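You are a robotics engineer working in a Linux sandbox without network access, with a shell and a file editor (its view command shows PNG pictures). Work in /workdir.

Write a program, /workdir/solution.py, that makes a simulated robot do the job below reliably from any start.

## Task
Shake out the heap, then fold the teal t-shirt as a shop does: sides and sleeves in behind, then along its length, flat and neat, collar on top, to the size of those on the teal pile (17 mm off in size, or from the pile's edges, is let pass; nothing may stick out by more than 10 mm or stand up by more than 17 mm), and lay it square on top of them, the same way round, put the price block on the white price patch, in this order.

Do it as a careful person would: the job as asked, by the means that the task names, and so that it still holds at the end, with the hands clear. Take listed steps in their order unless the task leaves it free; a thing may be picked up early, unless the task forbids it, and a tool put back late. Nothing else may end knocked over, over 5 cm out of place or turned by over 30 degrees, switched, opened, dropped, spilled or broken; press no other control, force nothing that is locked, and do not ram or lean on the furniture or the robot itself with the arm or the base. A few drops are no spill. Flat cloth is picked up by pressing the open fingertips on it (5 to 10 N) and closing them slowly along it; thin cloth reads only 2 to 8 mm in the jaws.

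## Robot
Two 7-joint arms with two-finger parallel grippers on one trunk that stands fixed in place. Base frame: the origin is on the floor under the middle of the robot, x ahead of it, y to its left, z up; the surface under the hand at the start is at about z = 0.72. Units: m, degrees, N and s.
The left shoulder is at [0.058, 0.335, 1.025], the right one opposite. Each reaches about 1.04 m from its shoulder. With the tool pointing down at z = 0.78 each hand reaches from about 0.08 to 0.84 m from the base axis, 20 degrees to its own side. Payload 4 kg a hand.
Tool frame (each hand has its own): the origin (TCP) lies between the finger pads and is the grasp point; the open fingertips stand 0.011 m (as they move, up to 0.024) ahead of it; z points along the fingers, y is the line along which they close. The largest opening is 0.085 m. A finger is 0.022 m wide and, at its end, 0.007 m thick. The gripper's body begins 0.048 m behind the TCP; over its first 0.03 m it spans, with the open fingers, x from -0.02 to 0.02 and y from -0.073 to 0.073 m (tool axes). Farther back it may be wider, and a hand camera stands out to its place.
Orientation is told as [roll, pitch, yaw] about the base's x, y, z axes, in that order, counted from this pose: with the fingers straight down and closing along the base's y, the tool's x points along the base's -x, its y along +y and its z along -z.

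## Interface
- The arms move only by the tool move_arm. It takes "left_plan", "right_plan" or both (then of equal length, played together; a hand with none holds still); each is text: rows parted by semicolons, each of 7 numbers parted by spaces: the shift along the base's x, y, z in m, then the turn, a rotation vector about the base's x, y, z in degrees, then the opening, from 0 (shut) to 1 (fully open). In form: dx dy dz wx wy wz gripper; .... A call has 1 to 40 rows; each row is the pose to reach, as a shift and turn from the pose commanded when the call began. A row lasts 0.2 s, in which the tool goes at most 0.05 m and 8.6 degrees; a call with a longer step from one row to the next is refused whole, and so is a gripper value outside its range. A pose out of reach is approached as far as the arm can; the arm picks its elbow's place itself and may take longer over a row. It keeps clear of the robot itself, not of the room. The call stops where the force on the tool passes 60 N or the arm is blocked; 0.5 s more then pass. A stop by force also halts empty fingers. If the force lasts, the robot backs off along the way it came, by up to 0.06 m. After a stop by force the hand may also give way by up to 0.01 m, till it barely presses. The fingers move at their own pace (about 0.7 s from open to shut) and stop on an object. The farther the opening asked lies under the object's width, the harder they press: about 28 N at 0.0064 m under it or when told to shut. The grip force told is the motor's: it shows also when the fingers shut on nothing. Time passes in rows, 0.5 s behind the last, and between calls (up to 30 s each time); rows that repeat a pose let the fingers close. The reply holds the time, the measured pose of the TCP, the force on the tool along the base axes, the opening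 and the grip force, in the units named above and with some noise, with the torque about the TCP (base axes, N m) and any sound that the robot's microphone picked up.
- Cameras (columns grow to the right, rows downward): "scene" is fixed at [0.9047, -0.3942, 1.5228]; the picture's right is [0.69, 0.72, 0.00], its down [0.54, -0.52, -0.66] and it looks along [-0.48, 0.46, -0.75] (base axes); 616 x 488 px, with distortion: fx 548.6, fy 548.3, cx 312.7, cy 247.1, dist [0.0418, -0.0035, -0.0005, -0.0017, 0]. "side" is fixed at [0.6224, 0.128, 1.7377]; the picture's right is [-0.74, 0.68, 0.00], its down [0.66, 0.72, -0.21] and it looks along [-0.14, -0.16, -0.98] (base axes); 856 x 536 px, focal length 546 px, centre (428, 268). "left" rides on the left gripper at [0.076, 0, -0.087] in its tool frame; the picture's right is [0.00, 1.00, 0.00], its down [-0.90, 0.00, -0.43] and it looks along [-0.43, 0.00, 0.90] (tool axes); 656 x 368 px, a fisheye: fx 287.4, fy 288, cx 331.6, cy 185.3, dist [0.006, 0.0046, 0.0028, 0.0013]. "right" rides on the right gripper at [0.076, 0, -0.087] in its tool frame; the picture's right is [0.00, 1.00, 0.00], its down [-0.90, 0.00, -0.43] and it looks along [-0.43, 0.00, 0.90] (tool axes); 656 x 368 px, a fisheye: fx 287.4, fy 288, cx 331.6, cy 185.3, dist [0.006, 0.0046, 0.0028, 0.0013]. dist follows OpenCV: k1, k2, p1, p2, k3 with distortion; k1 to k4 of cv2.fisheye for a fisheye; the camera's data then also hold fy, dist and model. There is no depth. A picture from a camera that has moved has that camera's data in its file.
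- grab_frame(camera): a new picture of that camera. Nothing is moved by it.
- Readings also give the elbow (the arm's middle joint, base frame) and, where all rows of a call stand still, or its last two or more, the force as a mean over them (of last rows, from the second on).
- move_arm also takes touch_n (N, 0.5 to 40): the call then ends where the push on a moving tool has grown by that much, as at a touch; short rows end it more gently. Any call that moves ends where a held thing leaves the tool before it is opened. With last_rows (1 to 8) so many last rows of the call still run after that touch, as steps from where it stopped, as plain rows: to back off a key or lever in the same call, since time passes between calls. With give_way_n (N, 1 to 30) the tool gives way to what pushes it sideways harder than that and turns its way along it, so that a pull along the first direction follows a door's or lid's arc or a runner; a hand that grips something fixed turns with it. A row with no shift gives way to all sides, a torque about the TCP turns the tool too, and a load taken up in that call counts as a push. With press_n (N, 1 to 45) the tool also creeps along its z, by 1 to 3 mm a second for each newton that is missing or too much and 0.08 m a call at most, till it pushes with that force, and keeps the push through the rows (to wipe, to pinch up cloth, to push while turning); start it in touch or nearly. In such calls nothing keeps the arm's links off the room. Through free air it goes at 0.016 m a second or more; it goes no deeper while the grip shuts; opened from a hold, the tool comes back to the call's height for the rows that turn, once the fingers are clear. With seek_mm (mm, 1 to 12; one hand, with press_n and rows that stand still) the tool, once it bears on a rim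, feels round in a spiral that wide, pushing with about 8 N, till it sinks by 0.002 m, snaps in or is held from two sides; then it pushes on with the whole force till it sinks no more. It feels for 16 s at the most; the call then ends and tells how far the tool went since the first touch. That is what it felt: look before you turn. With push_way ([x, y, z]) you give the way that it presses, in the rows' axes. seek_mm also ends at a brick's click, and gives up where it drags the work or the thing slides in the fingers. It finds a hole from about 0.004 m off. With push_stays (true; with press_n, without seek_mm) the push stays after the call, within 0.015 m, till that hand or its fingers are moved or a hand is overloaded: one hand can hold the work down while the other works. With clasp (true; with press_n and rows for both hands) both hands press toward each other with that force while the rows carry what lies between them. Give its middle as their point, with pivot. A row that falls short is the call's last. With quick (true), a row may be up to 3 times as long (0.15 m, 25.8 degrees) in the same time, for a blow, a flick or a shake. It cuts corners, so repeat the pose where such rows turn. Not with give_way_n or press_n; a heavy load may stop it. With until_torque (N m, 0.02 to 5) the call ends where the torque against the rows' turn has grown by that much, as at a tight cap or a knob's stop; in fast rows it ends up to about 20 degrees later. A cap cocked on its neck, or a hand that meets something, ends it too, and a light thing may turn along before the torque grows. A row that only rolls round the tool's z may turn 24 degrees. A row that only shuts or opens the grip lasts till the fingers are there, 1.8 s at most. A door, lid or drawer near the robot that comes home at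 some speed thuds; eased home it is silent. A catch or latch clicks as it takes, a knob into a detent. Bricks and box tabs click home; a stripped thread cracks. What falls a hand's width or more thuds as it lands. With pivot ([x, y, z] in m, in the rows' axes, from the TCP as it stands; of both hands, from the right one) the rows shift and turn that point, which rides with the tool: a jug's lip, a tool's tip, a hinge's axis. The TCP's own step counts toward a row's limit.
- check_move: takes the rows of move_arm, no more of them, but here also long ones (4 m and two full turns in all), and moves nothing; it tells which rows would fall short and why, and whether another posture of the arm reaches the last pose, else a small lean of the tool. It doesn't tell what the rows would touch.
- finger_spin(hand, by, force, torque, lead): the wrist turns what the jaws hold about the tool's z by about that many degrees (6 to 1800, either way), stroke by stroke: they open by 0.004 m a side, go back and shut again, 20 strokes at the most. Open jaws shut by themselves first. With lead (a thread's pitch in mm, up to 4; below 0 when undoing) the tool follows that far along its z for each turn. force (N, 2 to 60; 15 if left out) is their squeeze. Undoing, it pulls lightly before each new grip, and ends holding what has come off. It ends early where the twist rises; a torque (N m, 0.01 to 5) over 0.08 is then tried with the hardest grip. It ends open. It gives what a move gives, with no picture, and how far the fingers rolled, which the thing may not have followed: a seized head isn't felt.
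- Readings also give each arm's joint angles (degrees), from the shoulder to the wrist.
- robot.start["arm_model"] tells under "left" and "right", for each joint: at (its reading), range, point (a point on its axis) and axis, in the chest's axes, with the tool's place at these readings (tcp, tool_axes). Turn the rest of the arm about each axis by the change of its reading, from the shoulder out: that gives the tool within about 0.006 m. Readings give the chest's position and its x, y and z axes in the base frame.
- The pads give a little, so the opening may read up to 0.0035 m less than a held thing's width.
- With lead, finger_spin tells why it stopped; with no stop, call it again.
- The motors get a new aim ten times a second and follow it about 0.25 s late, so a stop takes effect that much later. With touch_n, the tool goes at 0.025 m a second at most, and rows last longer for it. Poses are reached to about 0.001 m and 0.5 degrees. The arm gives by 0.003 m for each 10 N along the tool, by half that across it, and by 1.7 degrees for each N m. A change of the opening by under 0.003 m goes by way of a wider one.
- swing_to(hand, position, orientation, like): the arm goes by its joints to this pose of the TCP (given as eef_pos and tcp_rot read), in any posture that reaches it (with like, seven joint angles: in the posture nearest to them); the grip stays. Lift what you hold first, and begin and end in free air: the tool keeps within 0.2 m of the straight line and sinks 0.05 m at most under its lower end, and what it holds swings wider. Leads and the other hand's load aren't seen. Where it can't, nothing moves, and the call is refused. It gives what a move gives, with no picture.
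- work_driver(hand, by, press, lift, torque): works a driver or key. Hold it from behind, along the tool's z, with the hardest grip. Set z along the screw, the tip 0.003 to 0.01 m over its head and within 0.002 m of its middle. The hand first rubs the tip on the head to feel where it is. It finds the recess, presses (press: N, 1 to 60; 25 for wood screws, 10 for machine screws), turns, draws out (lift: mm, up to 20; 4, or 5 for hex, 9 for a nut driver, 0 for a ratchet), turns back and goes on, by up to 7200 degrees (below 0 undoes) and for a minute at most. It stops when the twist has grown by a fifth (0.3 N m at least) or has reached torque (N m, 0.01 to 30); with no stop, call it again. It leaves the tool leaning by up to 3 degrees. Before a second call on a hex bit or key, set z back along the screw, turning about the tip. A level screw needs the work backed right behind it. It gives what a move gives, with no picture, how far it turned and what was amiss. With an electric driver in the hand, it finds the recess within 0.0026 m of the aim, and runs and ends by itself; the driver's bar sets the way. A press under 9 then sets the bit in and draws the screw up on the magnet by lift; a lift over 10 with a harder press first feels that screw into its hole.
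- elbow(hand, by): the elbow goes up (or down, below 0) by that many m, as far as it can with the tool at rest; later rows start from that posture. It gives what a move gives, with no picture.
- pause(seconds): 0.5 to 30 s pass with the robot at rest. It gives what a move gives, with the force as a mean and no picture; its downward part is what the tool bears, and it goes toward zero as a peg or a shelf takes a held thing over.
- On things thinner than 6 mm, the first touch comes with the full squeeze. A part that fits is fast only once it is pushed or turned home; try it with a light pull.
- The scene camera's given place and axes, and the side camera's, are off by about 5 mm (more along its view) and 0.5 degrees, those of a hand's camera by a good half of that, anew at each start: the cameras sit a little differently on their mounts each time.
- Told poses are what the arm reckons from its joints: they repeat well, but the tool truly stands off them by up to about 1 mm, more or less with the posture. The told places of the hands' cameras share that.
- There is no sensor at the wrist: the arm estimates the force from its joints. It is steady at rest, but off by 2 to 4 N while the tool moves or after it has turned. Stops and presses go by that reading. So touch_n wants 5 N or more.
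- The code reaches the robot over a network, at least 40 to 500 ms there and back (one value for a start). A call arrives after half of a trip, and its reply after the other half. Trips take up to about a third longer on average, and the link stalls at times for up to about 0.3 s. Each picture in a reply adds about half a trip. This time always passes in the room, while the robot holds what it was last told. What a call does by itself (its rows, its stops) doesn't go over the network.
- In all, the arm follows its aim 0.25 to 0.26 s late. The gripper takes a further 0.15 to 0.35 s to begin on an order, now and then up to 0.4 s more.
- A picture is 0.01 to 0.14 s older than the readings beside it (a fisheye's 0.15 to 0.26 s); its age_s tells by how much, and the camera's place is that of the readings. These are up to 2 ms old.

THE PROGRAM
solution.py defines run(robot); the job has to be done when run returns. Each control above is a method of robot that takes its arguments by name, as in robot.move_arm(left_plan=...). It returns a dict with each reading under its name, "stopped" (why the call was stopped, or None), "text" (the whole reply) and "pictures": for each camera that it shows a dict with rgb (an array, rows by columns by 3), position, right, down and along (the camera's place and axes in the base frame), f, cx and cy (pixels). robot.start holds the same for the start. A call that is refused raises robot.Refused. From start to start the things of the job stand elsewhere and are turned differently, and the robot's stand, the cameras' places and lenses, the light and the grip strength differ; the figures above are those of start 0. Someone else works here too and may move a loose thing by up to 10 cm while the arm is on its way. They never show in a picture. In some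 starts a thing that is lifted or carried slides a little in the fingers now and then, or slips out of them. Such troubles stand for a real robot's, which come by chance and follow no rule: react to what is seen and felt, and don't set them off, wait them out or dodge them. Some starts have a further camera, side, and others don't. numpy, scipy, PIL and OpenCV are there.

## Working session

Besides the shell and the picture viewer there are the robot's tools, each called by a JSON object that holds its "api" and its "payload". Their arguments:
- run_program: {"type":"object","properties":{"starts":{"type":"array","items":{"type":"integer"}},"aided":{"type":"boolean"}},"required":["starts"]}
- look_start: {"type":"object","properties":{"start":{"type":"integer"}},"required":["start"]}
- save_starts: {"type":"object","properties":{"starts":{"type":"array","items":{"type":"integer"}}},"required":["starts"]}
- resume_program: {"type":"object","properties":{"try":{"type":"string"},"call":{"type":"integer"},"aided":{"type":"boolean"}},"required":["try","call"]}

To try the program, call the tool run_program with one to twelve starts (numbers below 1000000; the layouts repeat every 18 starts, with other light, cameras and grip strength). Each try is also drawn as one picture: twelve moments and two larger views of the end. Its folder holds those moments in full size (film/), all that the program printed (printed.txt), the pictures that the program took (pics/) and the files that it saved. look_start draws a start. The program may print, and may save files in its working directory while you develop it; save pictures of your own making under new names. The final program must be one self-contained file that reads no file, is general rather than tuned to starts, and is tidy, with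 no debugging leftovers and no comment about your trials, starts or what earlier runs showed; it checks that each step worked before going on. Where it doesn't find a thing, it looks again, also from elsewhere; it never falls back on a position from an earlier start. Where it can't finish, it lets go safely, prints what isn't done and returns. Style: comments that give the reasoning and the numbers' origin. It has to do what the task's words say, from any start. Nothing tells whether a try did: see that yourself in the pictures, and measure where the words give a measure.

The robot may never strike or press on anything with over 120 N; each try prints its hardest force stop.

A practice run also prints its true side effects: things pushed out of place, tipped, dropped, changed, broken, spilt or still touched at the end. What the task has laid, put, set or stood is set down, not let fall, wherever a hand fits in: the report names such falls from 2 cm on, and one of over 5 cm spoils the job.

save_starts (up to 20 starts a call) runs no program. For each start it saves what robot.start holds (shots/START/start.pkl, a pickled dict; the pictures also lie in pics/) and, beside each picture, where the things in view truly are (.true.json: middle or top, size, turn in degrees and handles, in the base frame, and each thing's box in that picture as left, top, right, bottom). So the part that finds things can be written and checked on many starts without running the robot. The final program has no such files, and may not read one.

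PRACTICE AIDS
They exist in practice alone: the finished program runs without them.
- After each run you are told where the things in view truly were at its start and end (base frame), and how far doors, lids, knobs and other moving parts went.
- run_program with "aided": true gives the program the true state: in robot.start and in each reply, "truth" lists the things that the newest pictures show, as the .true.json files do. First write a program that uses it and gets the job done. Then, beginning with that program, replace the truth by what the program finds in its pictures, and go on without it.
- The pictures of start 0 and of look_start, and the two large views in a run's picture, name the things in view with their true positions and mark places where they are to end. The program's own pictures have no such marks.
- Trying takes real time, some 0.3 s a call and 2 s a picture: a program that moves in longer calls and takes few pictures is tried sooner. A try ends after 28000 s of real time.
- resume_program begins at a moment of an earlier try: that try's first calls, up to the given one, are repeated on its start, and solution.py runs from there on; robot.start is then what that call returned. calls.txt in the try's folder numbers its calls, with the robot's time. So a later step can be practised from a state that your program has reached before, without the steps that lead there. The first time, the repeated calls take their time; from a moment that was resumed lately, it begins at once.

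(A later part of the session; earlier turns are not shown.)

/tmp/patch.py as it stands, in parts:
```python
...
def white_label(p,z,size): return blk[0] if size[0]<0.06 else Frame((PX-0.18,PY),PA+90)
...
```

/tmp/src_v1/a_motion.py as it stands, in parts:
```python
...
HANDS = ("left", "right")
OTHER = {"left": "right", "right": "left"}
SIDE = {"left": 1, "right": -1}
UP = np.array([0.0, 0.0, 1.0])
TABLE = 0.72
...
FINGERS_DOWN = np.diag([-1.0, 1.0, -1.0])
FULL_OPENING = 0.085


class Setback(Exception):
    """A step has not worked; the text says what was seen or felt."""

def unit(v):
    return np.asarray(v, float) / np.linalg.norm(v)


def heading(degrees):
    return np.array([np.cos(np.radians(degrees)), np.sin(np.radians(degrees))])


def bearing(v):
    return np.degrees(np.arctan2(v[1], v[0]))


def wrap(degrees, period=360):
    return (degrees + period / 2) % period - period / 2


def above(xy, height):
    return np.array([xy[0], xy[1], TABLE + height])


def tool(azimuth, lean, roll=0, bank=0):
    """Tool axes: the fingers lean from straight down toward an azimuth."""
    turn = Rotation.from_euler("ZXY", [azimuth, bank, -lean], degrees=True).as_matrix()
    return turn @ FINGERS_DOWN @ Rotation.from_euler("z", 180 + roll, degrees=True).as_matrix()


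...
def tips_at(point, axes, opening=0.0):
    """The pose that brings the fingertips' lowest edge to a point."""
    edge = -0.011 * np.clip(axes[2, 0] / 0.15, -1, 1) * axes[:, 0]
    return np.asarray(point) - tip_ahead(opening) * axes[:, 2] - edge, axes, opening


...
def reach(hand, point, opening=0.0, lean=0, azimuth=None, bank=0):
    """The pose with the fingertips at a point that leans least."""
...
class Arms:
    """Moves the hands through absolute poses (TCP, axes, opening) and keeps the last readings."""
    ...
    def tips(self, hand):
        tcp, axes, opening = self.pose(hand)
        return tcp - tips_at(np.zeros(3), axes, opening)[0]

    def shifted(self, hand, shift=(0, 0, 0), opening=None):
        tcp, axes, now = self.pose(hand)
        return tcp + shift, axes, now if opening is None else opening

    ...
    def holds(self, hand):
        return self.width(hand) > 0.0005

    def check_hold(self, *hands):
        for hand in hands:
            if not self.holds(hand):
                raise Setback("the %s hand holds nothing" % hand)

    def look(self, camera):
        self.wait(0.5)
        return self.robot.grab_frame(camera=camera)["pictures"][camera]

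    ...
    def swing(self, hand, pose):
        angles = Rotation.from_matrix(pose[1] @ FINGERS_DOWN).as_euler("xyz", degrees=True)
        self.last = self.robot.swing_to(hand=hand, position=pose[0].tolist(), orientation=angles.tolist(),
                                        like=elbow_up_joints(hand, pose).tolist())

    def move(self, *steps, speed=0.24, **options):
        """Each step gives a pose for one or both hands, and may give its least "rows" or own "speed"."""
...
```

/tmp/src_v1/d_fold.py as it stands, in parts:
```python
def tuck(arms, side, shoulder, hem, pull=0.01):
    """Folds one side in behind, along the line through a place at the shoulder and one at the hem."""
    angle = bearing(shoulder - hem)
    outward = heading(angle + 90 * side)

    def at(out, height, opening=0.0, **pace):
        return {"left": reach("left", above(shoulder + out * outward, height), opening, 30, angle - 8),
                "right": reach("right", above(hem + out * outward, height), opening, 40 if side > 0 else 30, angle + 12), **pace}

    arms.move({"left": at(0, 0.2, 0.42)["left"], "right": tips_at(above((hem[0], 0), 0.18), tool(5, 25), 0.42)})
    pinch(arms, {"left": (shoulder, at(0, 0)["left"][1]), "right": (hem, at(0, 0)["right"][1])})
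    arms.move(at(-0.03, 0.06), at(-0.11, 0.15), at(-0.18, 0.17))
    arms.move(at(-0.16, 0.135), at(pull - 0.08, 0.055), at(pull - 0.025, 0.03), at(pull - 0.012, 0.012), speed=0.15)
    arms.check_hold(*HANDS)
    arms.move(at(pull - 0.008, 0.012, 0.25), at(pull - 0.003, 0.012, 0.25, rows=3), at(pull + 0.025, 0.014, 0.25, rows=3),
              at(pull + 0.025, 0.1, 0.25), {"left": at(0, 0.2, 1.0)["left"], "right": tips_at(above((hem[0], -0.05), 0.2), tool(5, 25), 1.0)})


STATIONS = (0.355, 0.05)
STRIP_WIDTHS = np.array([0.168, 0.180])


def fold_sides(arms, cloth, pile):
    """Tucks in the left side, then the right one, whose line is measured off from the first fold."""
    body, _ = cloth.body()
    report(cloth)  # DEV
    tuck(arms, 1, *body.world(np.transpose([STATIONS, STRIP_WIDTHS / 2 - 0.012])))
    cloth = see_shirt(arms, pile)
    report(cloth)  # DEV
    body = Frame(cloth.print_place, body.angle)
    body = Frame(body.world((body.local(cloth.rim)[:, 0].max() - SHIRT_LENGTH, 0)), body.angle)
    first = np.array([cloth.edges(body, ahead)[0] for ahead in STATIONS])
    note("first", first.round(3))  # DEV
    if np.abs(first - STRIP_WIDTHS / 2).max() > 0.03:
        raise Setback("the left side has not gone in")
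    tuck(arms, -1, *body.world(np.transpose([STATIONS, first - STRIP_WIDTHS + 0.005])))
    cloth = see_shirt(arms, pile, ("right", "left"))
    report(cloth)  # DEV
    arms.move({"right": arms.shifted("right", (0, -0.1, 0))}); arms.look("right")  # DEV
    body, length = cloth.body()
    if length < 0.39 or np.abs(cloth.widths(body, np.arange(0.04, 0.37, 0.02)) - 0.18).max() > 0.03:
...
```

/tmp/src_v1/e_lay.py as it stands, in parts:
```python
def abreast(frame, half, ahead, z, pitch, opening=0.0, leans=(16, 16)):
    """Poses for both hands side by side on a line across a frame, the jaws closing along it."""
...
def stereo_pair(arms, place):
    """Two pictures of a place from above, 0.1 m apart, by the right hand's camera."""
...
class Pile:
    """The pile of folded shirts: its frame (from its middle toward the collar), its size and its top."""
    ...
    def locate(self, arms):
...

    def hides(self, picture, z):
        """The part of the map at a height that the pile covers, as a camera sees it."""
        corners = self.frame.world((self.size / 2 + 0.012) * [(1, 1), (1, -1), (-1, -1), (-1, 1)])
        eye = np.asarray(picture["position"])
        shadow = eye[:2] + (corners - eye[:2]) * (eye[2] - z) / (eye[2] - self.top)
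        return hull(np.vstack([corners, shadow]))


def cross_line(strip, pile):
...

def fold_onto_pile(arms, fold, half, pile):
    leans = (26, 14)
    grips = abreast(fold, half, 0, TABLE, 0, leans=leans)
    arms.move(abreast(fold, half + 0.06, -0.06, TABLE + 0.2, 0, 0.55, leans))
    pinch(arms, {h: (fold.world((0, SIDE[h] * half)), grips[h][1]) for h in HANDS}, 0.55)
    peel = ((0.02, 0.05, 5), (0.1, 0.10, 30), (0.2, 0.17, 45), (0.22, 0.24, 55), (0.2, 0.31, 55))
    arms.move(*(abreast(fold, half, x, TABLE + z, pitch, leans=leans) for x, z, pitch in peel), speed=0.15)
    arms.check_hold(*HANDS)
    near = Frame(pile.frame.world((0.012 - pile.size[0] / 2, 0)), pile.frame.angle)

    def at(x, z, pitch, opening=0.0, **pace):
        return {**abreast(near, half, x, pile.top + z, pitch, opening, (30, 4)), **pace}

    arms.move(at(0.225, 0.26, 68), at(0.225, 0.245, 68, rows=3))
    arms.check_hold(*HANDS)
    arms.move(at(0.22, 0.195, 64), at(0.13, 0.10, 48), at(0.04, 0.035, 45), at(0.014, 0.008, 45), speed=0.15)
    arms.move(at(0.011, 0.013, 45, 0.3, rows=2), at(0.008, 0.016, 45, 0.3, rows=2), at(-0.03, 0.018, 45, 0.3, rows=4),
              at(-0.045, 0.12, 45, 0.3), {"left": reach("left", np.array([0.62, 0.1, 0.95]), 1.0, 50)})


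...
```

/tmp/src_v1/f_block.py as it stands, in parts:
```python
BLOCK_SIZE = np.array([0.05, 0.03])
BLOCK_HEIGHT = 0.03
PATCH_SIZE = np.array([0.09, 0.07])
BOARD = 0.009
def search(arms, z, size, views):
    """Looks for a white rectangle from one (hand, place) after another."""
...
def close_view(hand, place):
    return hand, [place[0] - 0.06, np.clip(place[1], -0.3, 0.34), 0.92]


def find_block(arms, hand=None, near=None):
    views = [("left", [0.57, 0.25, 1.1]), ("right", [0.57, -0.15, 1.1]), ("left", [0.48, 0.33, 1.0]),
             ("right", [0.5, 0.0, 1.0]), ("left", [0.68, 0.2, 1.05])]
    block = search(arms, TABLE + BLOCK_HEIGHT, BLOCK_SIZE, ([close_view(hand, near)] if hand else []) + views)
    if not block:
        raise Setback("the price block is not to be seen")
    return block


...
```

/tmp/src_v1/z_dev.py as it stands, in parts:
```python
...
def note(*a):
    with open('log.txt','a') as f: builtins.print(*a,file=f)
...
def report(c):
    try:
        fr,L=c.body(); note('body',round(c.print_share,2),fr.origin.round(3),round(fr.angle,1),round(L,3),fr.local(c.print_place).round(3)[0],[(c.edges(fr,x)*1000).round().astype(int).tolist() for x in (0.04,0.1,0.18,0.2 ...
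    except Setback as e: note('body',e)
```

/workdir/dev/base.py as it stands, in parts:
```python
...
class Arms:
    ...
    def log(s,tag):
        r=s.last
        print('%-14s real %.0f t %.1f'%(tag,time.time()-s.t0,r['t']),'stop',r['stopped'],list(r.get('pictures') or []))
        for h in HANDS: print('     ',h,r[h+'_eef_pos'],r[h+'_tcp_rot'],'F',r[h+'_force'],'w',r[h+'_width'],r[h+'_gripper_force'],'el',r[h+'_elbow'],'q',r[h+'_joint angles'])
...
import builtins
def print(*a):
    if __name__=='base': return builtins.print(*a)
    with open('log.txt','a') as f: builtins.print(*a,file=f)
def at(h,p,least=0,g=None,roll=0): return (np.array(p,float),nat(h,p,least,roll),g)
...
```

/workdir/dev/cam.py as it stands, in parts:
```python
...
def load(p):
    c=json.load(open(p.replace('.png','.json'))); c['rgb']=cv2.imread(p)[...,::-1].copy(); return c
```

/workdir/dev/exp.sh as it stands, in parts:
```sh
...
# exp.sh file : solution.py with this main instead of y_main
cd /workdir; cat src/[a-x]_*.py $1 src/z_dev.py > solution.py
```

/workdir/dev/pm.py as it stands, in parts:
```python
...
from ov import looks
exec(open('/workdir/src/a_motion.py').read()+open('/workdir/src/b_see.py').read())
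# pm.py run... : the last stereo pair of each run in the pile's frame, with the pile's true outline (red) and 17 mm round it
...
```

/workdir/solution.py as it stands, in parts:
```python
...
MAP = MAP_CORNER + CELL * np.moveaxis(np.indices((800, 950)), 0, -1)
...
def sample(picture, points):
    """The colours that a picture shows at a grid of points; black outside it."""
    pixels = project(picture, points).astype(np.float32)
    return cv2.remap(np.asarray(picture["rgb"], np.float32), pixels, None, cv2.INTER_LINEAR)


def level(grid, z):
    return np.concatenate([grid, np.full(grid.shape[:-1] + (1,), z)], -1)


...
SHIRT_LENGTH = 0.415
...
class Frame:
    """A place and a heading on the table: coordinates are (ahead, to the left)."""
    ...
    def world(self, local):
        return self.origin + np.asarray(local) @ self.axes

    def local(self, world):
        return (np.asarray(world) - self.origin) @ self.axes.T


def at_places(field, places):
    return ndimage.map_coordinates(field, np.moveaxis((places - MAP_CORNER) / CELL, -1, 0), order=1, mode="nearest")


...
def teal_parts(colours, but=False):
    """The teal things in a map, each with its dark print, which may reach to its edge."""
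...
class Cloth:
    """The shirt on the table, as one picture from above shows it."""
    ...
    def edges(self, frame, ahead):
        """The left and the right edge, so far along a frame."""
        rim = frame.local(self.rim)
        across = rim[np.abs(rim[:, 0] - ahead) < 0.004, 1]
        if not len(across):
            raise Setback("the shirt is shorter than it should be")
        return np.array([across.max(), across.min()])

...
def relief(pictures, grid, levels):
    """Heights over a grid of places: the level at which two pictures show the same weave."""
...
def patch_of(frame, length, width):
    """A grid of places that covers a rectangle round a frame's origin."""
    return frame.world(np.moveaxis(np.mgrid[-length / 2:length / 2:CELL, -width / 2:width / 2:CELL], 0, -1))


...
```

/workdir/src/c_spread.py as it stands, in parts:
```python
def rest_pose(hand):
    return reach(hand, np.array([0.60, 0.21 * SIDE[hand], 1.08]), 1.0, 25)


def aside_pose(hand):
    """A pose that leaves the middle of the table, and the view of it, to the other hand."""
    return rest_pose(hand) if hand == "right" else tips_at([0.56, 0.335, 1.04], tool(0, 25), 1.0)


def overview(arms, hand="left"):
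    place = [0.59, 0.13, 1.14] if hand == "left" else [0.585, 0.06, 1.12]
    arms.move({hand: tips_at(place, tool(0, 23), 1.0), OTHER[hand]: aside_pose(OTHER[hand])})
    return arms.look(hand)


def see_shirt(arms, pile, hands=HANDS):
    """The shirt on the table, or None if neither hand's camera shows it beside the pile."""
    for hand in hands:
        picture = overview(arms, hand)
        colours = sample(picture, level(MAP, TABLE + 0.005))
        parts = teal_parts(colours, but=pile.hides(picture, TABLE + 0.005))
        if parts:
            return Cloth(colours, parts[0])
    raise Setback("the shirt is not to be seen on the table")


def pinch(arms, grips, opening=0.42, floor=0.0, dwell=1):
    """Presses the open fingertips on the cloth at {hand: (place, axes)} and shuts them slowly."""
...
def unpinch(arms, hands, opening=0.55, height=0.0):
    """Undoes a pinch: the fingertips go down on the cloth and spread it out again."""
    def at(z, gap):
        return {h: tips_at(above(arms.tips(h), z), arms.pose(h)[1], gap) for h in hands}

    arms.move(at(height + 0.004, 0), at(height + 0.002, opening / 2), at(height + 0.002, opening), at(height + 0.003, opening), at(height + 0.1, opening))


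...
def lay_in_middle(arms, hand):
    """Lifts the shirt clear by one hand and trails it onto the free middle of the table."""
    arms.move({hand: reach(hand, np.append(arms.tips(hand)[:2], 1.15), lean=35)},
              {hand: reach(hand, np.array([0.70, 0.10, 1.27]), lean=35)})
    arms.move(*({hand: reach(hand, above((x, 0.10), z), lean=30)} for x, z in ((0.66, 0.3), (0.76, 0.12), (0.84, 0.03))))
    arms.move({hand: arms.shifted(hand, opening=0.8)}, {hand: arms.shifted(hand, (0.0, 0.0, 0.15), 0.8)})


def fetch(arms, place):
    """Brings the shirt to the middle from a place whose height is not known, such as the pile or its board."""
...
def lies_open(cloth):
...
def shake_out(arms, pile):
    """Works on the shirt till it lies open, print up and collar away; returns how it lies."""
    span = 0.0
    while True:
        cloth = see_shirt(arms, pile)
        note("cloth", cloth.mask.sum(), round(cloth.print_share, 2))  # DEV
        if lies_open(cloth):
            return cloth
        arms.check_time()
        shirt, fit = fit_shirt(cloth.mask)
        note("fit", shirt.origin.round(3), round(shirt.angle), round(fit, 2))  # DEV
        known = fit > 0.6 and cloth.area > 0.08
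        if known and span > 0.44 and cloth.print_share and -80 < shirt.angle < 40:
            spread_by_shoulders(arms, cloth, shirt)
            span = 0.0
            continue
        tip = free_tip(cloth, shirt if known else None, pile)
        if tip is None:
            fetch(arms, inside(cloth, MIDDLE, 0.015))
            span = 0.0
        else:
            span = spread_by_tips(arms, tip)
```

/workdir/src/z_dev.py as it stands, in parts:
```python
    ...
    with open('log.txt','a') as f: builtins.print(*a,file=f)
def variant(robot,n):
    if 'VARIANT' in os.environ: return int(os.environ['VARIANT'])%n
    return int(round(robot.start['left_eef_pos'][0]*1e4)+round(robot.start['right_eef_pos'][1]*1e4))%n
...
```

```bash
cd /workdir && python3 - <<'EOF'
p='src/a_motion.py'; s=open(p).read()
s=s.replace('''FULL_OPENING = 0.085
''','''FULL_OPENING = 0.085
MIDDLE = np.array([0.75, 0.10])
LAST_REDO, TIME_LIMIT = 330, 560
''').replace('''def unit(v):''','''class OutOfTime(Exception):
    """A step has been tried again and again, and is given up."""


def unit(v):''').replace('''    def look(self, camera):''','''    def check_time(self):
        if self.last["t"] > TIME_LIMIT:
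            raise OutOfTime("the time for trying again is used up")

    def look(self, camera):''')
open(p,'w').write(s)

p='src/c_spread.py'; s=open(p).read()
s=s.replace('''        if parts:
            return Cloth(colours, parts[0])
    raise Setback("the shirt is not to be seen on the table")
''','''        if parts:
            return Cloth(colours, parts[0])
    return None
''').replace('''        picture = overview(arms, hand)
        colours''','''        picture = overview(arms, hand)
        if park_block(arms, picture):
            picture = overview(arms, hand)
        colours''').replace('''def overview(arms''','''def withdraw(arms):
    """Brings both arms to rest with the elbows up, whatever posture they are in."""
    for hand in sorted(HANDS, key=lambda h: SIDE[h] * arms.tips(h)[1]):
        arms.swing(hand, rest_pose(hand))


def overview(arms''')
s=s.replace('''        note("cloth", cloth.mask.sum(), round(cloth.print_share, 2))  # DEV
        if lies_open(cloth):
            return cloth
        arms.check_time()
''','''        if cloth: note("cloth", cloth.mask.sum(), round(cloth.print_share, 2))  # DEV
        if cloth and lies_open(cloth):
            return cloth
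        arms.check_time()
        if not cloth:
            pile.clear(arms)
            continue
''')
open(p,'w').write(s)

open('src/d_fold.py','w').write('''def tuck(arms, side, shoulder, hem, pull=0.01):
    """Folds one side in behind, along the line through a place at the shoulder and one at the hem."""
    angle = bearing(shoulder - hem)
    outward = heading(angle + 90 * side)

    def at(out, height, opening=0.0, **pace):
        return {"left": reach("left", above(shoulder + out * outward, height), opening, 30, angle - 8),
                "right": reach("right", above(hem + out * outward, height), opening, 40 if side > 0 else 30, angle + 12), **pace}

    arms.move({"left": at(0, 0.2, 0.42)["left"], "right": tips_at(above((hem[0], 0), 0.18), tool(5, 25), 0.42)})
    grips = {"left": (shoulder, at(0, 0)["left"][1]), "right": (hem, at(0, 0)["right"][1])}
    pinch(arms, grips, dwell=3)
    thin = {h: grips[h] for h in HANDS if arms.width(h) < 0.0025}
    note("tuck", [round(arms.width(h) * 1000, 1) for h in HANDS])  # DEV
    if thin:
        unpinch(arms, thin, 0.42)
        pinch(arms, thin, 0.5, dwell=5)
        note("again", [round(arms.width(h) * 1000, 1) for h in HANDS])  # DEV
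    arms.move(at(-0.03, 0.06), at(-0.11, 0.15), at(-0.18, 0.17))
    arms.move(at(-0.16, 0.135), at(pull - 0.08, 0.055), at(pull - 0.025, 0.03), at(pull - 0.012, 0.012), speed=0.15)
    arms.check_hold(*HANDS)
    arms.move(at(pull - 0.008, 0.012, 0.25), at(pull - 0.003, 0.012, 0.25, rows=3), at(pull + 0.025, 0.014, 0.25, rows=3),
              at(pull + 0.025, 0.1, 0.25), {"left": at(0, 0.2, 1.0)["left"], "right": tips_at(above((hem[0], -0.05), 0.2), tool(5, 25), 1.0)})


STATIONS = (0.35, 0.07)
STRIP_WIDTHS = np.array([0.171, 0.180])


def see_front(arms, pile, hands=HANDS):
    cloth = see_shirt(arms, pile, hands)
    if not cloth or cloth.print_share < 0.6:
        raise Setback("the shirt no longer lies print up")
    report(cloth)  # DEV
    return cloth


def fold_sides(arms, cloth, pile):
    """Tucks in the left side, then the right one, whose line is measured off from the first fold."""
    body, _ = cloth.body()
    report(cloth)  # DEV
    tuck(arms, 1, *body.world(np.transpose([STATIONS, STRIP_WIDTHS / 2 - (0.005, 0.009)])))
    cloth = see_front(arms, pile)
    body = Frame(cloth.print_place, body.angle)
    body = Frame(body.world((body.local(cloth.rim)[:, 0].max() - SHIRT_LENGTH, 0)), body.angle)
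    first = np.array([cloth.edges(body, ahead)[0] for ahead in STATIONS])
    note("first", first.round(3))  # DEV
    if np.abs(first - STRIP_WIDTHS / 2).max() > 0.025:
        raise Setback("the left side has not gone in")
    tuck(arms, -1, *body.world(np.transpose([STATIONS, first - STRIP_WIDTHS + 0.005])))


def see_strip(arms, pile):
    """The shirt with both sides in, seen by the camera that also measures the pile."""
    strip = see_front(arms, pile, ("right", "left"))
    body, length = strip.body()
    widths = strip.widths(body, np.arange(0.04, 0.37, 0.02))
    if length < 0.40 or widths.min() < 0.15 or widths.max() > 0.20:
        raise Setback("the sides are not folded in evenly")
    return strip


''')

p='src/e_lay.py'; s=open(p).read()
s=s.replace('''    def hides(self''','''    def clear(self, arms):
        """Takes the shirt off the pile again; lifted by its neck, it falls open."""
        fetch(arms, self.frame.world((self.size[0] / 2 - 0.03, 0)))
        self.locate(arms)

    def hides(self''')
a=s.index('def fold_onto_pile')
s=s[:a]+'''PINCH_LEANS, CARRY_LEANS = (26, 14), (42, 16)


def pinch_across(arms, pile):
    for _ in range(3):
        fold, half = cross_line(see_strip(arms, pile), pile)
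        grips = abreast(fold, half, 0, TABLE, 0, leans=PINCH_LEANS)
        arms.move({"right": rest_pose("right")}, abreast(fold, half + 0.06, -0.06, TABLE + 0.2, 0, 0.65, PINCH_LEANS))
        pinch(arms, {h: (fold.world((0, SIDE[h] * half)), grips[h][1]) for h in HANDS}, 0.65, dwell=4)
        note("cross", [round(arms.width(h) * 1000, 1) for h in HANDS])  # DEV
        if min(arms.width(h) for h in HANDS) > 0.0042:
            return fold, half
        unpinch(arms, HANDS, 0.65)
    raise Setback("the pinch does not take the sides that lie underneath")


def fold_onto_pile(arms, fold, half, pile):
    peel = ((0.02, 0.05, 5), (0.1, 0.10, 30), (0.2, 0.17, 45), (0.22, 0.24, 55), (0.2, 0.31, 55))
    arms.move(*(abreast(fold, half, x, TABLE + z, pitch, leans=PINCH_LEANS) for x, z, pitch in peel), speed=0.15)
    arms.check_hold(*HANDS)
    near = Frame(pile.frame.world((0.003 - pile.size[0] / 2, 0)), pile.frame.angle)

    def at(x, z, pitch, opening=0.0, **pace):
        return {**abreast(near, half, x, pile.top + z, pitch, opening, CARRY_LEANS), **pace}

    arms.move(at(0.225, 0.26, 68), at(0.225, 0.245, 68, rows=3))
    arms.check_hold(*HANDS)
    arms.move(at(0.22, 0.195, 64), at(0.13, 0.10, 48), at(0.04, 0.035, 45), at(0.014, 0.008, 45), speed=0.15)
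    arms.move(at(0.011, 0.013, 45, 0.3, rows=2), at(0.008, 0.016, 45, 0.3, rows=2), at(-0.03, 0.018, 45, 0.3, rows=4),
              at(-0.045, 0.12, 45, 0.3), {"left": arms.shifted("left", (0, 0.2, 0.17), 1.0)})
    arms.swing("left", rest_pose("left"))


def pat(arms, pile, places):
    """Presses the folded shirt flat at these places."""
    steps = []
    for place in places:
        axes = reach("right", np.append(place, pile.top), 0.15, 15, pile.frame.angle, -10)[1]
        steps += [{"right": tips_at([*place, pile.top + z], axes, 0.15)} for z in (0.06, 0.02, 0.005, 0.005, 0.06)]
    arms.move(*steps)


def measure_packet(pictures, pile):
    """How far the shirt reaches past the pile's four edges, the print's share and place, and the highest spot."""
    views = [sample(p, level(MAP, pile.top + 0.012)) for p in pictures]
    grid = patch_of(pile.frame, *pile.size)
    parts = [teal_parts(view) for view in views]
    if not all(parts):
        raise Setback("the pile is not to be seen")
    masks = [max(part, key=lambda mask: at_places(mask * 1.0, grid).sum()) for part in parts]
    packet = Cloth(views[0], masks[0] & masks[1])
    rim = pile.frame.local(packet.rim)
    overhang = np.array([rim.max(0), -rim.min(0)]) - (pile.size + 0.004) / 2
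    heights = ndimage.median_filter(relief(pictures, grid, pile.top + np.arange(-0.01, 0.07, 0.001))[::3, ::3], 7) - pile.top
    return packet, overhang, grid[::3, ::3][6:-6, 6:-6], heights[6:-6, 6:-6]


def finish(arms, pile):
    """Pats the shirt flat and looks it over; returns what is amiss, or None."""
    packet, overhang, places, heights = measure_packet(stereo_pair(arms, pile.frame.origin), pile)  # DEV
    note("laid", (overhang * 1000).round().tolist(), (np.percentile(heights, [0, 5, 50, 95, 100]) * 1000).round())  # DEV
    pat(arms, pile, pile.frame.world([(s * x, s * 0.06) for s in (1, -1) for x in (-0.08, -0.025, 0.025, 0.08)]))
    packet, overhang, places, heights = measure_packet(stereo_pair(arms, pile.frame.origin), pile)
    note("patted", (overhang * 1000).round().tolist(), (np.percentile(heights, [0, 5, 50, 95, 100]) * 1000).round())  # DEV
    if packet.print_share < 0.75 or np.percentile(heights, 5) < 0.007:
        return "the shirt does not cover the pile with its front"
    if overhang.max() > 0.017 or overhang.sum(0).max() > 0.022:
        return "the shirt reaches %.0f mm past the pile" % (1000 * overhang.max())
    return None


'''
open(p,'w').write(s)

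p='src/f_block.py'; s=open(p).read()
a=s.index('def find_block')
s=s[:a]+'''def find_block(arms, near=None):
    """The hand on the block's side, and the block's frame as that hand sees it from close by."""
    def nearer_hand(place):
        return "left" if place[1] > 0.1 else "right"

    views = [("left", [0.57, 0.25, 1.1]), ("right", [0.57, -0.15, 1.1]), ("left", [0.48, 0.33, 1.0]),
             ("right", [0.5, 0.0, 1.0]), ("left", [0.68, 0.2, 1.05])]
    for _ in range(3):
        if near is not None:
            hand = nearer_hand(near)
            block = search(arms, TABLE + BLOCK_HEIGHT, BLOCK_SIZE, [close_view(hand, near)])
            if block:
                return hand, block
        block = search(arms, TABLE + BLOCK_HEIGHT, BLOCK_SIZE, views)
        near = block.origin if block else None
    raise Setback("the price block is not to be seen")


def move_block(arms, hand, block, goal, floors=(0.0, 0.0)):
    """Carries the block low over the table and sets it down by touch, its long side along the goal's frame."""
    across, lean = (0, -10) if hand == "left" else (90, 15)
    width = BLOCK_SIZE[1 if hand == "left" else 0]

    def at(frame, height, opening):
        return {hand: (above(frame.origin, BLOCK_HEIGHT + height), tool(wrap(frame.angle + 90, 180) - 90 + across, lean), opening)}

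    arms.move(at(block, 0.09, 1.0), at(block, floors[0] + 0.025, 1.0))
    arms.move(at(block, floors[0], 1.0), touch_n=8)
    if not arms.last["stopped"]:
        arms.move(at(block, floors[0], 0.0))
    if abs(arms.width(hand) - width) < 0.006:
        clear = max(floors) + 0.009
        try:
            arms.move(at(block, clear, 0.0), at(goal, clear, 0.0), speed=0.15)
            arms.move(at(goal, floors[1] - 0.004, 0.0), speed=0.012, touch_n=6)
        except Setback as reason:
            print("Setback:", reason)
    arms.move({hand: arms.shifted(hand, opening=1.0)}, {hand: arms.shifted(hand, 0.12 * UP, 1.0)})


def park_block(arms, picture):
    """Moves the block to the near left corner if the picture shows it where the shirt will be spread."""
    block = white_label(picture, TABLE + BLOCK_HEIGHT, BLOCK_SIZE)
    if not block or block.origin[1] < 0.1 or block.origin[1] > 0.32 and block.origin[0] < 0.63:
        return False
    move_block(arms, *find_block(arms, block.origin), Frame((0.55, 0.37), 90))
    return True


def place_block(arms, pile):
    """The left hand brings the block to the table's middle, the right one from there to the patch."""
    board = pile.frame.world((-0.17, 0))
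    views = [("right", [board[0] - 0.05, max(board[1], -0.27) + aside, z]) for aside, z in ((0.02, 0.98), (0.1, 1.0), (0.0, 1.1))]
    near, patch = None, None
    for _ in range(8):
        hand, block = find_block(arms, near)
        goal, floors = Frame((0.58, 0.03), 90), (0.0, 0.0)
        if hand == "right":
            if patch and np.linalg.norm(block.origin - patch.origin) < 0.01:
                patch = search(arms, TABLE + BOARD, PATCH_SIZE, views[:1]) or patch
                if np.linalg.norm(block.origin - patch.origin) < 0.01:
                    return
            goal = patch = search(arms, TABLE + BOARD, PATCH_SIZE, views) or patch
            if not patch:
                raise Setback("the price patch is not to be seen")
            floors = (BOARD if pile.frame.local(block.origin)[1] < 0.11 else 0.0, BOARD)
        move_block(arms, hand, block, goal, floors)
        near = goal.origin
    raise Setback("the price block does not come to stand on its patch")


'''
open(p,'w').write(s)

open('src/y_main.py','w').write('''def let_go(arms):
    """After a setback the hands rise and part; one that still holds the shirt lays it down in the middle."""
    keeper = max((h for h in HANDS if arms.opening[h] == 0 and arms.holds(h)), key=lambda h: arms.tips(h)[2], default=None)
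    opening = {h: 0.0 if h == keeper else 0.6 for h in HANDS}
    rise = {h: np.clip(1.0 - arms.tips(h)[2], 0.0, 0.2) * UP for h in HANDS}
    arms.move({h: arms.shifted(h, rise[h] / 10, opening[h]) for h in HANDS},
              {h: arms.shifted(h, rise[h], opening[h]) for h in HANDS},
              {h: reach(h, np.array([0.66, 0.05 + 0.18 * SIDE[h], 1.05]), opening[h], 45) for h in HANDS})
    withdraw(arms)
    if keeper:
        arms.move({OTHER[keeper]: aside_pose(OTHER[keeper])})
        lay_in_middle(arms, keeper)


def stack_shirt(arms, pile):
    """Spreads, folds and stacks the shirt, anew after each setback; returns what is amiss in the end, or None."""
    while True:
        try:
            fold_sides(arms, shake_out(arms, pile), pile)
            pile.locate(arms)
            fold_onto_pile(arms, *pinch_across(arms, pile), pile)
            fault = finish(arms, pile)
            if not fault or arms.last["t"] > LAST_REDO:
                return fault
            print("Folding anew:", fault)
            pile.clear(arms)
        except Setback as reason:
            print("Setback:", reason)
            let_go(arms)
            arms.check_time()


def main(robot):
    arms = Arms(robot)
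    withdraw(arms)
    pile = Pile(arms)
    fault = stack_shirt(arms, pile)
    if fault:
        print("Not done well:", fault)
    place_block(arms, pile)
    arms.move({h: rest_pose(h) for h in HANDS})


''')
p='src/z_dev.py'; s=open(p).read()
s=s.replace("def variant","def print(*a):\n    note('PRINT',*a); builtins.print(*a)\ndef variant")
open(p,'w').write(s)
EOF
sed -i "s/if 'touch_n' in k: s.last\['stopped'\]='touch'/if k.get('touch_n')==6: s.last['stopped']='touch'/" /tmp/patch.py
cat >> /tmp/patch.py <<'EOF'
def see_strip(arms,pile): return see_front(arms,pile,('right',))
class _P: print_share=1
def measure_packet(p,pile): return _P,np.zeros((2,2)),np.zeros((5,5,2))+pile.frame.origin,np.full((5,5),0.025)
_w=Arms.width
Arms.width=lambda s,h:max(_w(s,h),0.005)
EOF
cp /tmp/patch.py dev/patch.py; cat src/[a-z]_*.py > solution.py; for P in 0.751,-0.254,1 0.78,-0.224,7 0.75,-0.258,-6; do PILE=$P python3 dev/mock.py 3 dev/patch.py | cut -c1-330; done
```

```text
Traceback (most recent call last):
  File "/workdir/dev/mock.py", line 55, in <module>
    if len(sys.argv)>2: exec(open(sys.argv[2]).read(),g)
                             ~~~~^^^^^^^^^^^^^
FileNotFoundError: [Errno 2] No such file or directory: 'dev/patch.py'
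Traceback (most recent call last):
  File "/workdir/dev/mock.py", line 55, in <module>
    if len(sys.argv)>2: exec(open(sys.argv[2]).read(),g)
                             ~~~~^^^^^^^^^^^^^
FileNotFoundError: [Errno 2] No such file or directory: 'dev/patch.py'
Traceback (most recent call last):
  File "/workdir/dev/mock.py", line 55, in <module>
    if len(sys.argv)>2: exec(open(sys.argv[2]).read(),g)
                             ~~~~^^^^^^^^^^^^^
FileNotFoundError: [Errno 2] No such file or directory: 'dev/patch.py'
```

```bash
cd /workdir && for P in 0.751,-0.254,1 0.78,-0.224,7 0.75,-0.258,-6; do PILE=$P python3 dev/mock.py 3 /workdir/dev/patch.py | cut -c1-330; done
```

```text
call 42 ['spread_by_tips:601', 'take_lowest_tip:525'] rows 12 {'right jump': -31.812} {'left': [13, 23, -7, 38, 4, 55, -1], 'right': [2, 56, -44, 131, 3, -86, 35]}
call 53 ['spread_by_tips:603', 'lay_diagonal:555'] rows 9 {'right jump': -43.306} {'left': [2, 39, -3, 52, 3, 43, -1], 'right': [48, 31, 52, 67, -35, 64, 22]}
call 63 ['shake_out:667', 'spread_by_shoulders:592'] rows 23 {'right jump': -44.39} {'left': [9, 66, 3, 73, 11, -10, -13], 'right': [19, 72, -3, 59, -66, -2, 69]}
call 94 ['pinch_across:823', 'pinch:485'] rows 16 {'arms': 0.036} {'left': [4, 63, 6, 62, -37, 59, -74], 'right': [34, 72, 26, 41, -47, 62, 86]}
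call 95 ['stack_shirt:998', 'fold_onto_pile:833'] rows 16 {'arms': 0.022} {'left': [-5, 45, -13, 68, -49, 20, -39], 'right': [41, 60, 40, 40, -42, 30, 89]}
call 96 ['stack_shirt:998', 'fold_onto_pile:840'] rows 12 {'arms': 0.03, 'post': 0.024} {'left': [14, 67, -44, 53, -43, -6, -22], 'right': [-36, 54, -55, 89, -17, -13, 144]}
call 97 ['stack_shirt:998', 'fold_onto_pile:842'] rows 13 {'post': 0.025} {'left': [7, 81, -61, 88, -28, -34, -38], 'right': [-42, 61, -49, 120, -16, -27, 141]}
call 98 ['stack_shirt:998', 'fold_onto_pile:843'] rows 16 {'wall': -0.008} {'left': [-22, 54, -65, 107, -46, -15, -29], 'right': [-51, 40, -57, 128, -24, -16, 137]}
call 100 ['finish:874', 'stereo_pair:759'] rows 13 {'right jump': -44.419} {'left': [3, 11, 5, 99, -2, 46, 3], 'right': [54, 38, 70, 80, -41, 64, 16]}
call 42 ['spread_by_tips:601', 'take_lowest_tip:525'] rows 12 {'right jump': -31.129} {'left': [13, 23, -7, 38, 4, 55, -1], 'right': [2, 56, -44, 131, 3, -86, 35]}
call 53 ['spread_by_tips:603', 'lay_diagonal:555'] rows 9 {'right jump': -42.574} {'left': [2, 39, -3, 52, 3, 43, -1], 'right': [48, 31, 52, 67, -35, 64, 22]}
call 63 ['spread_by_tips:601', 'take_lowest_tip:525'] rows 13 {'right jump': -56.319, 'right joint5': -5.337} {'left': [14, 23, -6, 38, 3, 55, -1], 'right': [63, 52, 42, 133, -180, 87, 148]}
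call 64 ['locate_lowest_tip:515', 'seen_from:510'] rows 1 {'right joint5': -5.337} {'right': [63, 52, 42, 133, -180, 87, 148]}
call 67 ['locate_lowest_tip:516', 'seen_from:510'] rows 3 {'right joint5': -15.568} {'right': [54, 71, 36, 123, -191, 92, 145]}
call 70 ['locate_lowest_tip:517', 'seen_from:510'] rows 2 {'right joint5': -15.458} {'right': [61, 70, 34, 124, -190, 93, 147]}
call 73 ['spread_by_tips:601', 'take_lowest_tip:529'] rows 8 {'right joint5': -13.373} {'right': [56, 64, 38, 93, -183, 60, 148]}
call 74 ['spread_by_tips:603', 'lay_diagonal:555'] rows 9 {'right joint5': -1.54, 'right jump': -46.861} {'left': [3, 39, -2, 52, 1, 43, 0], 'right': [-6, 34, -53, 64, -143, -65, 159]}
call 106 ['stack_shirt:998', 'pinch_across:822'] rows 19 {'right joint7': -54.408} {'left': [-1, 42, 7, 70, -32, 72, -76], 'right': [11, 63, -60, 39, -140, -84, 229]}
call 107 ['pinch_across:823', 'pinch:485'] rows 16 {'right joint7': -58.116, 'arms': 0.036} {'left': [3, 63, 5, 62, -36, 59, -74], 'right': [13, 80, -57, 39, -134, -61, 233]}
call 108 ['stack_shirt:998', 'fold_onto_pile:833'] rows 16 {'right joint7': -57.427, 'arms': 0.022} {'left': [-5, 46, -14, 68, -47, 19, -41], 'right': [19, 63, -42, 38, -112, -37, 221]}
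call 109 ['stack_shirt:998', 'fold_onto_pile:840'] rows 11 {'right joint7': -40.575, 'arms': 0.03} {'left': [13, 65, -42, 55, -40, -11, -29], 'right': [-9, 46, -7, 80, -111, 26, 212]}
call 110 ['stack_shirt:998', 'fold_onto_pile:842'] rows 13 {'right joint7': -57.571} {'left': [9, 78, -57, 87, -28, -36, -46], 'right': [-8, 49, 1, 112, -125, 34, 233]}
call 111 ['stack_shirt:998', 'fold_onto_pile:843'] rows 16 {'right joint7': -62.508, 'wall': 0.003} {'left': [-20, 52, -62, 106, -41, -18, -39], 'right': [-15, 30, -5, 121, -108, 28, 216]}
call 113 ['finish:874', 'stereo_pair:759'] rows 13 {'right joint7': -33.748} {'left': [3, 11, 5, 99, -2, 46, 3], 'right': [2, 34, -30, 70, -151, -61, 145]}
call 42 ['spread_by_tips:601', 'take_lowest_tip:525'] rows 12 {'right jump': -31.987} {'left': [13, 23, -7, 38, 4, 55, -1], 'right': [2, 56, -44, 131, 3, -86, 35]}
call 53 ['spread_by_tips:603', 'lay_diagonal:555'] rows 9 {'right jump': -43.502} {'left': [2, 39, -3, 52, 3, 43, -1], 'right': [48, 31, 53, 67, -35, 64, 22]}
call 63 ['shake_out:667', 'spread_by_shoulders:592'] rows 23 {'right jump': -46.127} {'left': [9, 66, 3, 73, 11, -10, -13], 'right': [19, 72, -4, 59, -68, -2, 72]}
call 94 ['pinch_across:823', 'pinch:485'] rows 16 {'arms': 0.036} {'left': [4, 63, 6, 62, -37, 59, -74], 'right': [34, 72, 27, 41, -47, 62, 87]}
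call 95 ['stack_shirt:998', 'fold_onto_pile:833'] rows 16 {'arms': 0.022} {'left': [-5, 45, -13, 68, -49, 20, -39], 'right': [41, 61, 41, 40, -43, 31, 89]}
call 96 ['stack_shirt:998', 'fold_onto_pile:840'] rows 12 {'arms': 0.03, 'post': 0.026} {'left': [17, 68, -35, 45, -49, 8, -21], 'right': [-32, 49, -46, 93, -14, -20, 130]}
call 97 ['stack_shirt:998', 'fold_onto_pile:842'] rows 13 {'post': 0.027} {'left': [2, 83, -65, 86, -33, -25, -23], 'right': [-34, 57, -43, 123, -15, -36, 127]}
call 98 ['stack_shirt:998', 'fold_onto_pile:843'] rows 16 {'wall': -0.007} {'left': [-22, 52, -59, 102, -55, 1, -16], 'right': [-40, 35, -50, 132, -23, -24, 123]}
call 100 ['finish:874', 'stereo_pair:759'] rows 12 {'right jump': -32.277} {'left': [3, 11, 5, 99, -2, 46, 3], 'right': [-4, 29, -32, 78, -152, -58, 147]}Traceback (most recent call last):
  File "/workdir/dev/mock.py", line 56, in <module>
    g.get('main',g['run'])(m); builtins.print('mock ok, t',m.t,'calls',m.n,*[t for i,t in enumerate(m.trace) if not i or t.split(':')[1]!=m.trace[i-1].split(':')[1]])
    ~~~~~~~~~~~~~~~~~~~~~~^^^
  File "solution.py", line 1017, in main
    place_block(arms, pile)
    ~~~~~~~~~~~^^^^^^^^^^^^
  File "solution.py", line 973, in place_block
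    move_block(arms, hand, block, goal, floors)
    ~~~~~~~~~~^^^^^^^^^^^^^^^^^^^^^^^^^^^^^^^^^
  File "<string>", line 17, in move_block
  File "solution.py", line 934, in move_block
    arms.move(at(block, floors[0], 1.0), touch_n=8)
    ~~~~~~~~~^^^^^^^^^^^^^^^^^^^^^^^^^^^^^^^^^^^^^^
  File "<string>", line 20, in mv
KeyError: 'speed'
Traceback (most recent call last):
  File "/workdir/dev/mock.py", line 56, in <module>
    g.get('main',g['run'])(m); builtins.print('mock ok, t',m.t,'calls',m.n,*[t for i,t in enumerate(m.trace) if not i or t.split(':')[1]!=m.trace[i-1].split(':')[1]])
    ~~~~~~~~~~~~~~~~~~~~~~^^^
  File "solution.py", line 1017, in main
    place_block(arms, pile)
    ~~~~~~~~~~~^^^^^^^^^^^^
  File "solution.py", line 973, in place_block
    move_block(arms, hand, block, goal, floors)
    ~~~~~~~~~~^^^^^^^^^^^^^^^^^^^^^^^^^^^^^^^^^
  File "<string>", line 17, in move_block
  File "solution.py", line 934, in move_block
    arms.move(at(block, floors[0], 1.0), touch_n=8)
    ~~~~~~~~~^^^^^^^^^^^^^^^^^^^^^^^^^^^^^^^^^^^^^^
  File "<string>", line 20, in mv
KeyError: 'speed'
Traceback (most recent call last):
  File "/workdir/dev/mock.py", line 56, in <module>
    g.get('main',g['run'])(m); builtins.print('mock ok, t',m.t,'calls',m.n,*[t for i,t in enumerate(m.trace) if not i or t.split(':')[1]!=m.trace[i-1].split(':')[1]])
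    ~~~~~~~~~~~~~~~~~~~~~~^^^
  File "solution.py", line 1017, in main
    place_block(arms, pile)
    ~~~~~~~~~~~^^^^^^^^^^^^
  File "solution.py", line 973, in place_block
    move_block(arms, hand, block, goal, floors)
    ~~~~~~~~~~^^^^^^^^^^^^^^^^^^^^^^^^^^^^^^^^^
  File "<string>", line 17, in move_block
  File "solution.py", line 934, in move_block
    arms.move(at(block, floors[0], 1.0), touch_n=8)
    ~~~~~~~~~^^^^^^^^^^^^^^^^^^^^^^^^^^^^^^^^^^^^^^
  File "<string>", line 20, in mv
KeyError: 'speed'
```

```bash
cd /workdir && cat > dev/jt.py <<'EOF'
import sys,glob,re,numpy as np
for a in sys.argv[1:]:
  for d in sorted(glob.glob('runs/'+a+'*')):
    Q=[];E=[];N=[]
    for l in open(d+'/log.txt',errors='ignore'):
        if '@' in l and l[0]=='#':
            v=[eval(x) for x in re.findall(r'\[[^\[\]]*\]',l.split('@')[1])]; E.append(v[0]+v[2]); Q.append(v[1]+v[3]); N.append(l.split()[0]+l.split()[2].split('/')[-1])
    Q=np.array(Q);E=np.array(E)
    print(d[5:],'L5',Q[:,4].min(),Q[:,4].max(),N[abs(Q[:,4]).argmax()],'R5',Q[:,11].min(),Q[:,11].max(),N[abs(Q[:,11]).argmax()],'R7',Q[:,13].max(),'Lelb',E[:,1].max(),N[E[:,1].argmax()],'Relb',E[:,4].min())
EOF
python3 dev/jt.py 029 031 032; grep -a "overview" runs/029_start7/log.txt | grep move | sed -E 's/ real.*@//' | cut -c1-220;  grep -a "move" runs/032_start0/log.txt | sed -E 's/ real.*@//' | cut -c1-220; cat dev/kin.py; python3 -c "
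import pickle; s=pickle.load(open('shots/3/start.pkl','rb')); print(s['arm_model']['right']['range'])"
```

```text
029_start1 L5 -1.9 11.2 #35overview R5 -18.5 17.6 #146pinch R7 140.6 Lelb 0.3622 #141lay_diagonal Relb -0.313
029_start10 L5 -1.7 10.8 #15overview R5 -13.9 22.4 #1real R7 142.3 Lelb 0.3439 #38pinch Relb -0.365
029_start13 L5 -55.6 20.8 #97fold_onto_pile R5 -22.5 25.6 #97fold_onto_pile R7 139.1 Lelb 0.367 #53lay_diagonal Relb -0.3349
029_start14 L5 -1.8 17.6 #57tuck R5 -16.8 20.1 #1real R7 143.3 Lelb 0.3512 #59overview Relb -0.3509
029_start2 L5 -13.4 11.0 #77lay_diagonal R5 -21.2 11.8 #102pinch R7 142.8 Lelb 0.346 #97lay_diagonal Relb -0.3409
029_start4 L5 -65.1 24.0 #77fold_onto_pile R5 -17.0 35.4 #79fold_onto_pile R7 141.3 Lelb 0.3559 #33lay_diagonal Relb -0.332
029_start5 L5 -60.8 11.0 #141fold_onto_pile R5 -15.1 31.4 #143fold_onto_pile R7 140.5 Lelb 0.372 #97lay_diagonal Relb -0.3151
029_start7 L5 -7.3 9.3 #15overview R5 -21.8 18.9 #86pinch R7 144.0 Lelb 0.357 #129lay_diagonal Relb -0.3411
031_start0 L5 -67.6 7.1 #28fold_onto_pile R5 -18.1 26.3 #30fold_onto_pile R7 69.1 Lelb 0.3261 #27fold_onto_pile Relb -0.3111
032_start0 L5 -54.0 -24.0 #3real R5 -16.2 35.1 #3real R7 83.9 Lelb 0.3449 #8real Relb -0.4658
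#15 move_ stack_shirt/shake_out/see_shirt/overview ([0.1939, 0.2682, 1.4192], [26.9, 20.4, 2.0, 65.9, 9.3, 73.0, -26.0]) ([0.1781, -0.315, 1.428], [10.1, 16.4, -3.2, 83.2, 1.5, 55.4, -0.6])
#35 move_ stack_shirt/shake_out/see_shirt/overview ([0.1929, 0.268, 1.4189], [26.9, 20.4, 2.4, 66.2, 9.2, 72.5, -25.8]) ([0.1691, -0.281, 1.428], [27.1, 16.3, 19.9, 84.8, -8.6, 54.7, 7.6])
#43 move_ stack_shirt/shake_out/see_shirt/overview ([0.188, 0.2599, 1.4189], [30.9, 20.2, 8.1, 66.4, 6.8, 72.3, -24.5]) ([0.1719, -0.2982, 1.4288], [18.8, 16.0, 9.1, 84.1, -4.3, 54.9, 4.2])
#63 move_ stack_shirt/shake_out/see_shirt/overview ([0.19, 0.262, 1.4189], [29.8, 20.3, 6.5, 66.2, 7.4, 72.6, -25.0]) ([0.1691, -0.276, 1.4279], [29.0, 16.5, 22.9, 84.3, -10.0, 55.6, 8.4])
#83 move_ stack_shirt/shake_out/see_shirt/overview ([0.1908, 0.264, 1.4191], [28.7, 20.3, 5.0, 66.2, 8.2, 72.7, -25.5]) ([0.17, -0.2748, 1.4271], [29.3, 16.6, 23.6, 84.4, -10.9, 55.6, 9.4])
#91 move_ stack_shirt/shake_out/see_shirt/overview ([0.186, 0.253, 1.4188], [33.6, 20.3, 12.7, 66.5, 4.5, 72.2, -22.8]) ([0.1721, -0.2971, 1.4291], [19.1, 15.9, 9.3, 84.4, -4.3, 54.6, 4.2])
#111 move_ stack_shirt/shake_out/see_shirt/overview ([0.1859, 0.2542, 1.4192], [33.0, 20.3, 12.0, 66.4, 4.7, 72.3, -23.4]) ([0.1711, -0.2862, 1.428], [24.1, 16.2, 15.9, 84.2, -6.9, 55.2, 6.2])
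#131 move_ stack_shirt/shake_out/see_shirt/overview ([0.187, 0.2561, 1.419], [32.4, 20.3, 10.7, 66.5, 5.6, 72.2, -24.1]) ([0.1712, -0.2829, 1.4281], [25.6, 16.4, 18.5, 83.9, -8.4, 55.8, 7.1])
#1 move_  ([0.343, 0.3181, 1.3358], [3.6, 42.1, 15.3, 70.5, -37.6, 74.9, -72.6]) ([0.384, -0.21, 1.2651], [21.3, 55.3, -12.6, 39.6, -2.4, 79.8, 65.5])
#2 move_ pinch ([0.4341, 0.2909, 1.2139], [6.7, 63.1, 12.8, 62.3, -43.9, 61.4, -70.2]) ([0.432, -0.186, 1.158], [21.9, 71.8, -14.7, 40.4, -3.2, 55.3, 70.5])
#3 move_  ([0.4368, 0.2422, 1.1899], [14.2, 67.5, -45.0, 51.3, -54.0, -5.6, -10.1]) ([0.33, -0.4658, 1.3181], [-25.6, 46.4, -32.4, 88.6, 35.1, -15.6, 78.3])
#6 move_  ([0.477, 0.3001, 1.0729], [5.4, 84.3, -66.8, 87.7, -28.9, -36.2, -30.2]) ([0.351, -0.452, 1.303], [-21.7, 48.9, -18.1, 119.9, 26.3, -29.9, 83.9])
#7 move_  ([0.4589, 0.3, 1.155], [5.7, 72.8, -70.5, 97.7, -41.3, -42.2, -30.0]) ([0.2509, -0.45, 1.3799], [-30.6, 32.9, -26.6, 128.7, 32.2, -21.5, 75.9])
#8 move_  ([0.2539, 0.3449, 1.3978], [-2.5, 28.0, -33.0, 116.6, -46.8, -17.7, 54.0]) ([0.2509, -0.4519, 1.379], [-31.0, 33.0, -27.0, 128.6, 32.7, -21.3, 75.6])
#9 move_ stereo_pair ([0.1491, 0.249, 1.4279], [46.6, 15.8, 61.4, 99.8, -24.6, 49.7, 23.0]) ([0.216, -0.2189, 1.4], [37.2, 26.6, 33.0, 80.3, -12.7, 54.2, -4.6])
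#12 move_ stereo_pair ([0.1461, 0.2501, 1.429], [47.4, 15.4, 61.7, 100.3, -24.0, 48.8, 22.6]) ([0.2211, -0.2642, 1.408], [24.3, 24.0, 30.5, 83.7, -16.2, 53.0, 8.9])
import sys; sys.path.insert(0,'/workdir/dev')
from base import *
AM=pickle.load(open('/workdir/shots/0/start.pkl','rb'))['arm_model']
def fk(h,q):
    m=AM[h]; R=np.eye(3); t=np.zeros(3); P=[];A=[]
    for i in range(7):
        p=np.array(m['point'][i]); ax=np.array(m['axis'][i]); ax/=np.linalg.norm(ax)
        P.append(R@p+t+[0,0,1.025]); A.append(R@ax)
        Ri=Rot.from_rotvec(ax*np.radians(q[i]-m['at'][i])).as_matrix(); t=t+R@(p-Ri@p); R=R@Ri
    return R@m['tcp']+t+[0,0,1.025], R@np.array(m['tool_axes']).T, np.array(P), np.array(A)
def solve(h,q,p,R,lam=0.02,w=0.3):
    q=np.array(q,float)
    for it in range(100):
        pp,RR,P,A=fk(h,q); e=np.r_[p-pp,w*Rot.from_matrix(R@RR.T).as_rotvec()]
        if np.abs(e).max()<2e-4: break
        J=np.vstack([np.cross(A,pp-P).T,w*A.T]); q+=np.degrees(J.T@np.linalg.solve(J@J.T+lam**2*np.eye(6),e))
    return q
def follow(h,q,p,R,n=20):
    p0,R1,_,_=fk(h,q); w=Rot.from_matrix(R@R1.T).as_rotvec(); Q=[]
    for a in np.linspace(0,1,n+1)[1:]:
        q=solve(h,q,p0*(1-a)+np.array(p)*a,Rot.from_rotvec(w*a).as_matrix()@R1); Q.append(q)
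    return np.array(Q)
if __name__=='__main__':
    q=[12.2, 17.4, -1.0, 90.3, -0.6, 47.4, 2.1]
    print(follow('right',q,[0.5,-0.2,1.05],tool(50,95))[-1].round(1),[-69.9, 99.4, -93.9, 139.5, -8.7, -19.3, 104.3])
    Q=follow('right',q,[0.45,-0.2,1.15],tool(35,65))[-1];print(Q.round(1),[17.3, -17.9, 19.7, 134.7, -80.9, 29.6, 102.7])
    print(follow('right',Q,[0.6,0,1.15],tool(30,30))[-1].round(1),[24.2, 23.8, -12.4, 65.3, 7.8, 61.7, -6.0])
    print(follow('left',[8.1, 16.2, 0.7, 92.0, -1.9, 47.0, 3.4],[0.7,0.15,0.95],tool(-10,25))[-1].round(1),[18.6, 36.3, 2.7, 78.5, 2.3, 40.5, -8.3])
[[-175.0, 175.0], [-126.0, 126.0], [-175.0, 175.0], [2.0, 145.0], [-175.0, 175.0], [-117.0, 117.0], [-175.0, 175.0]]
```

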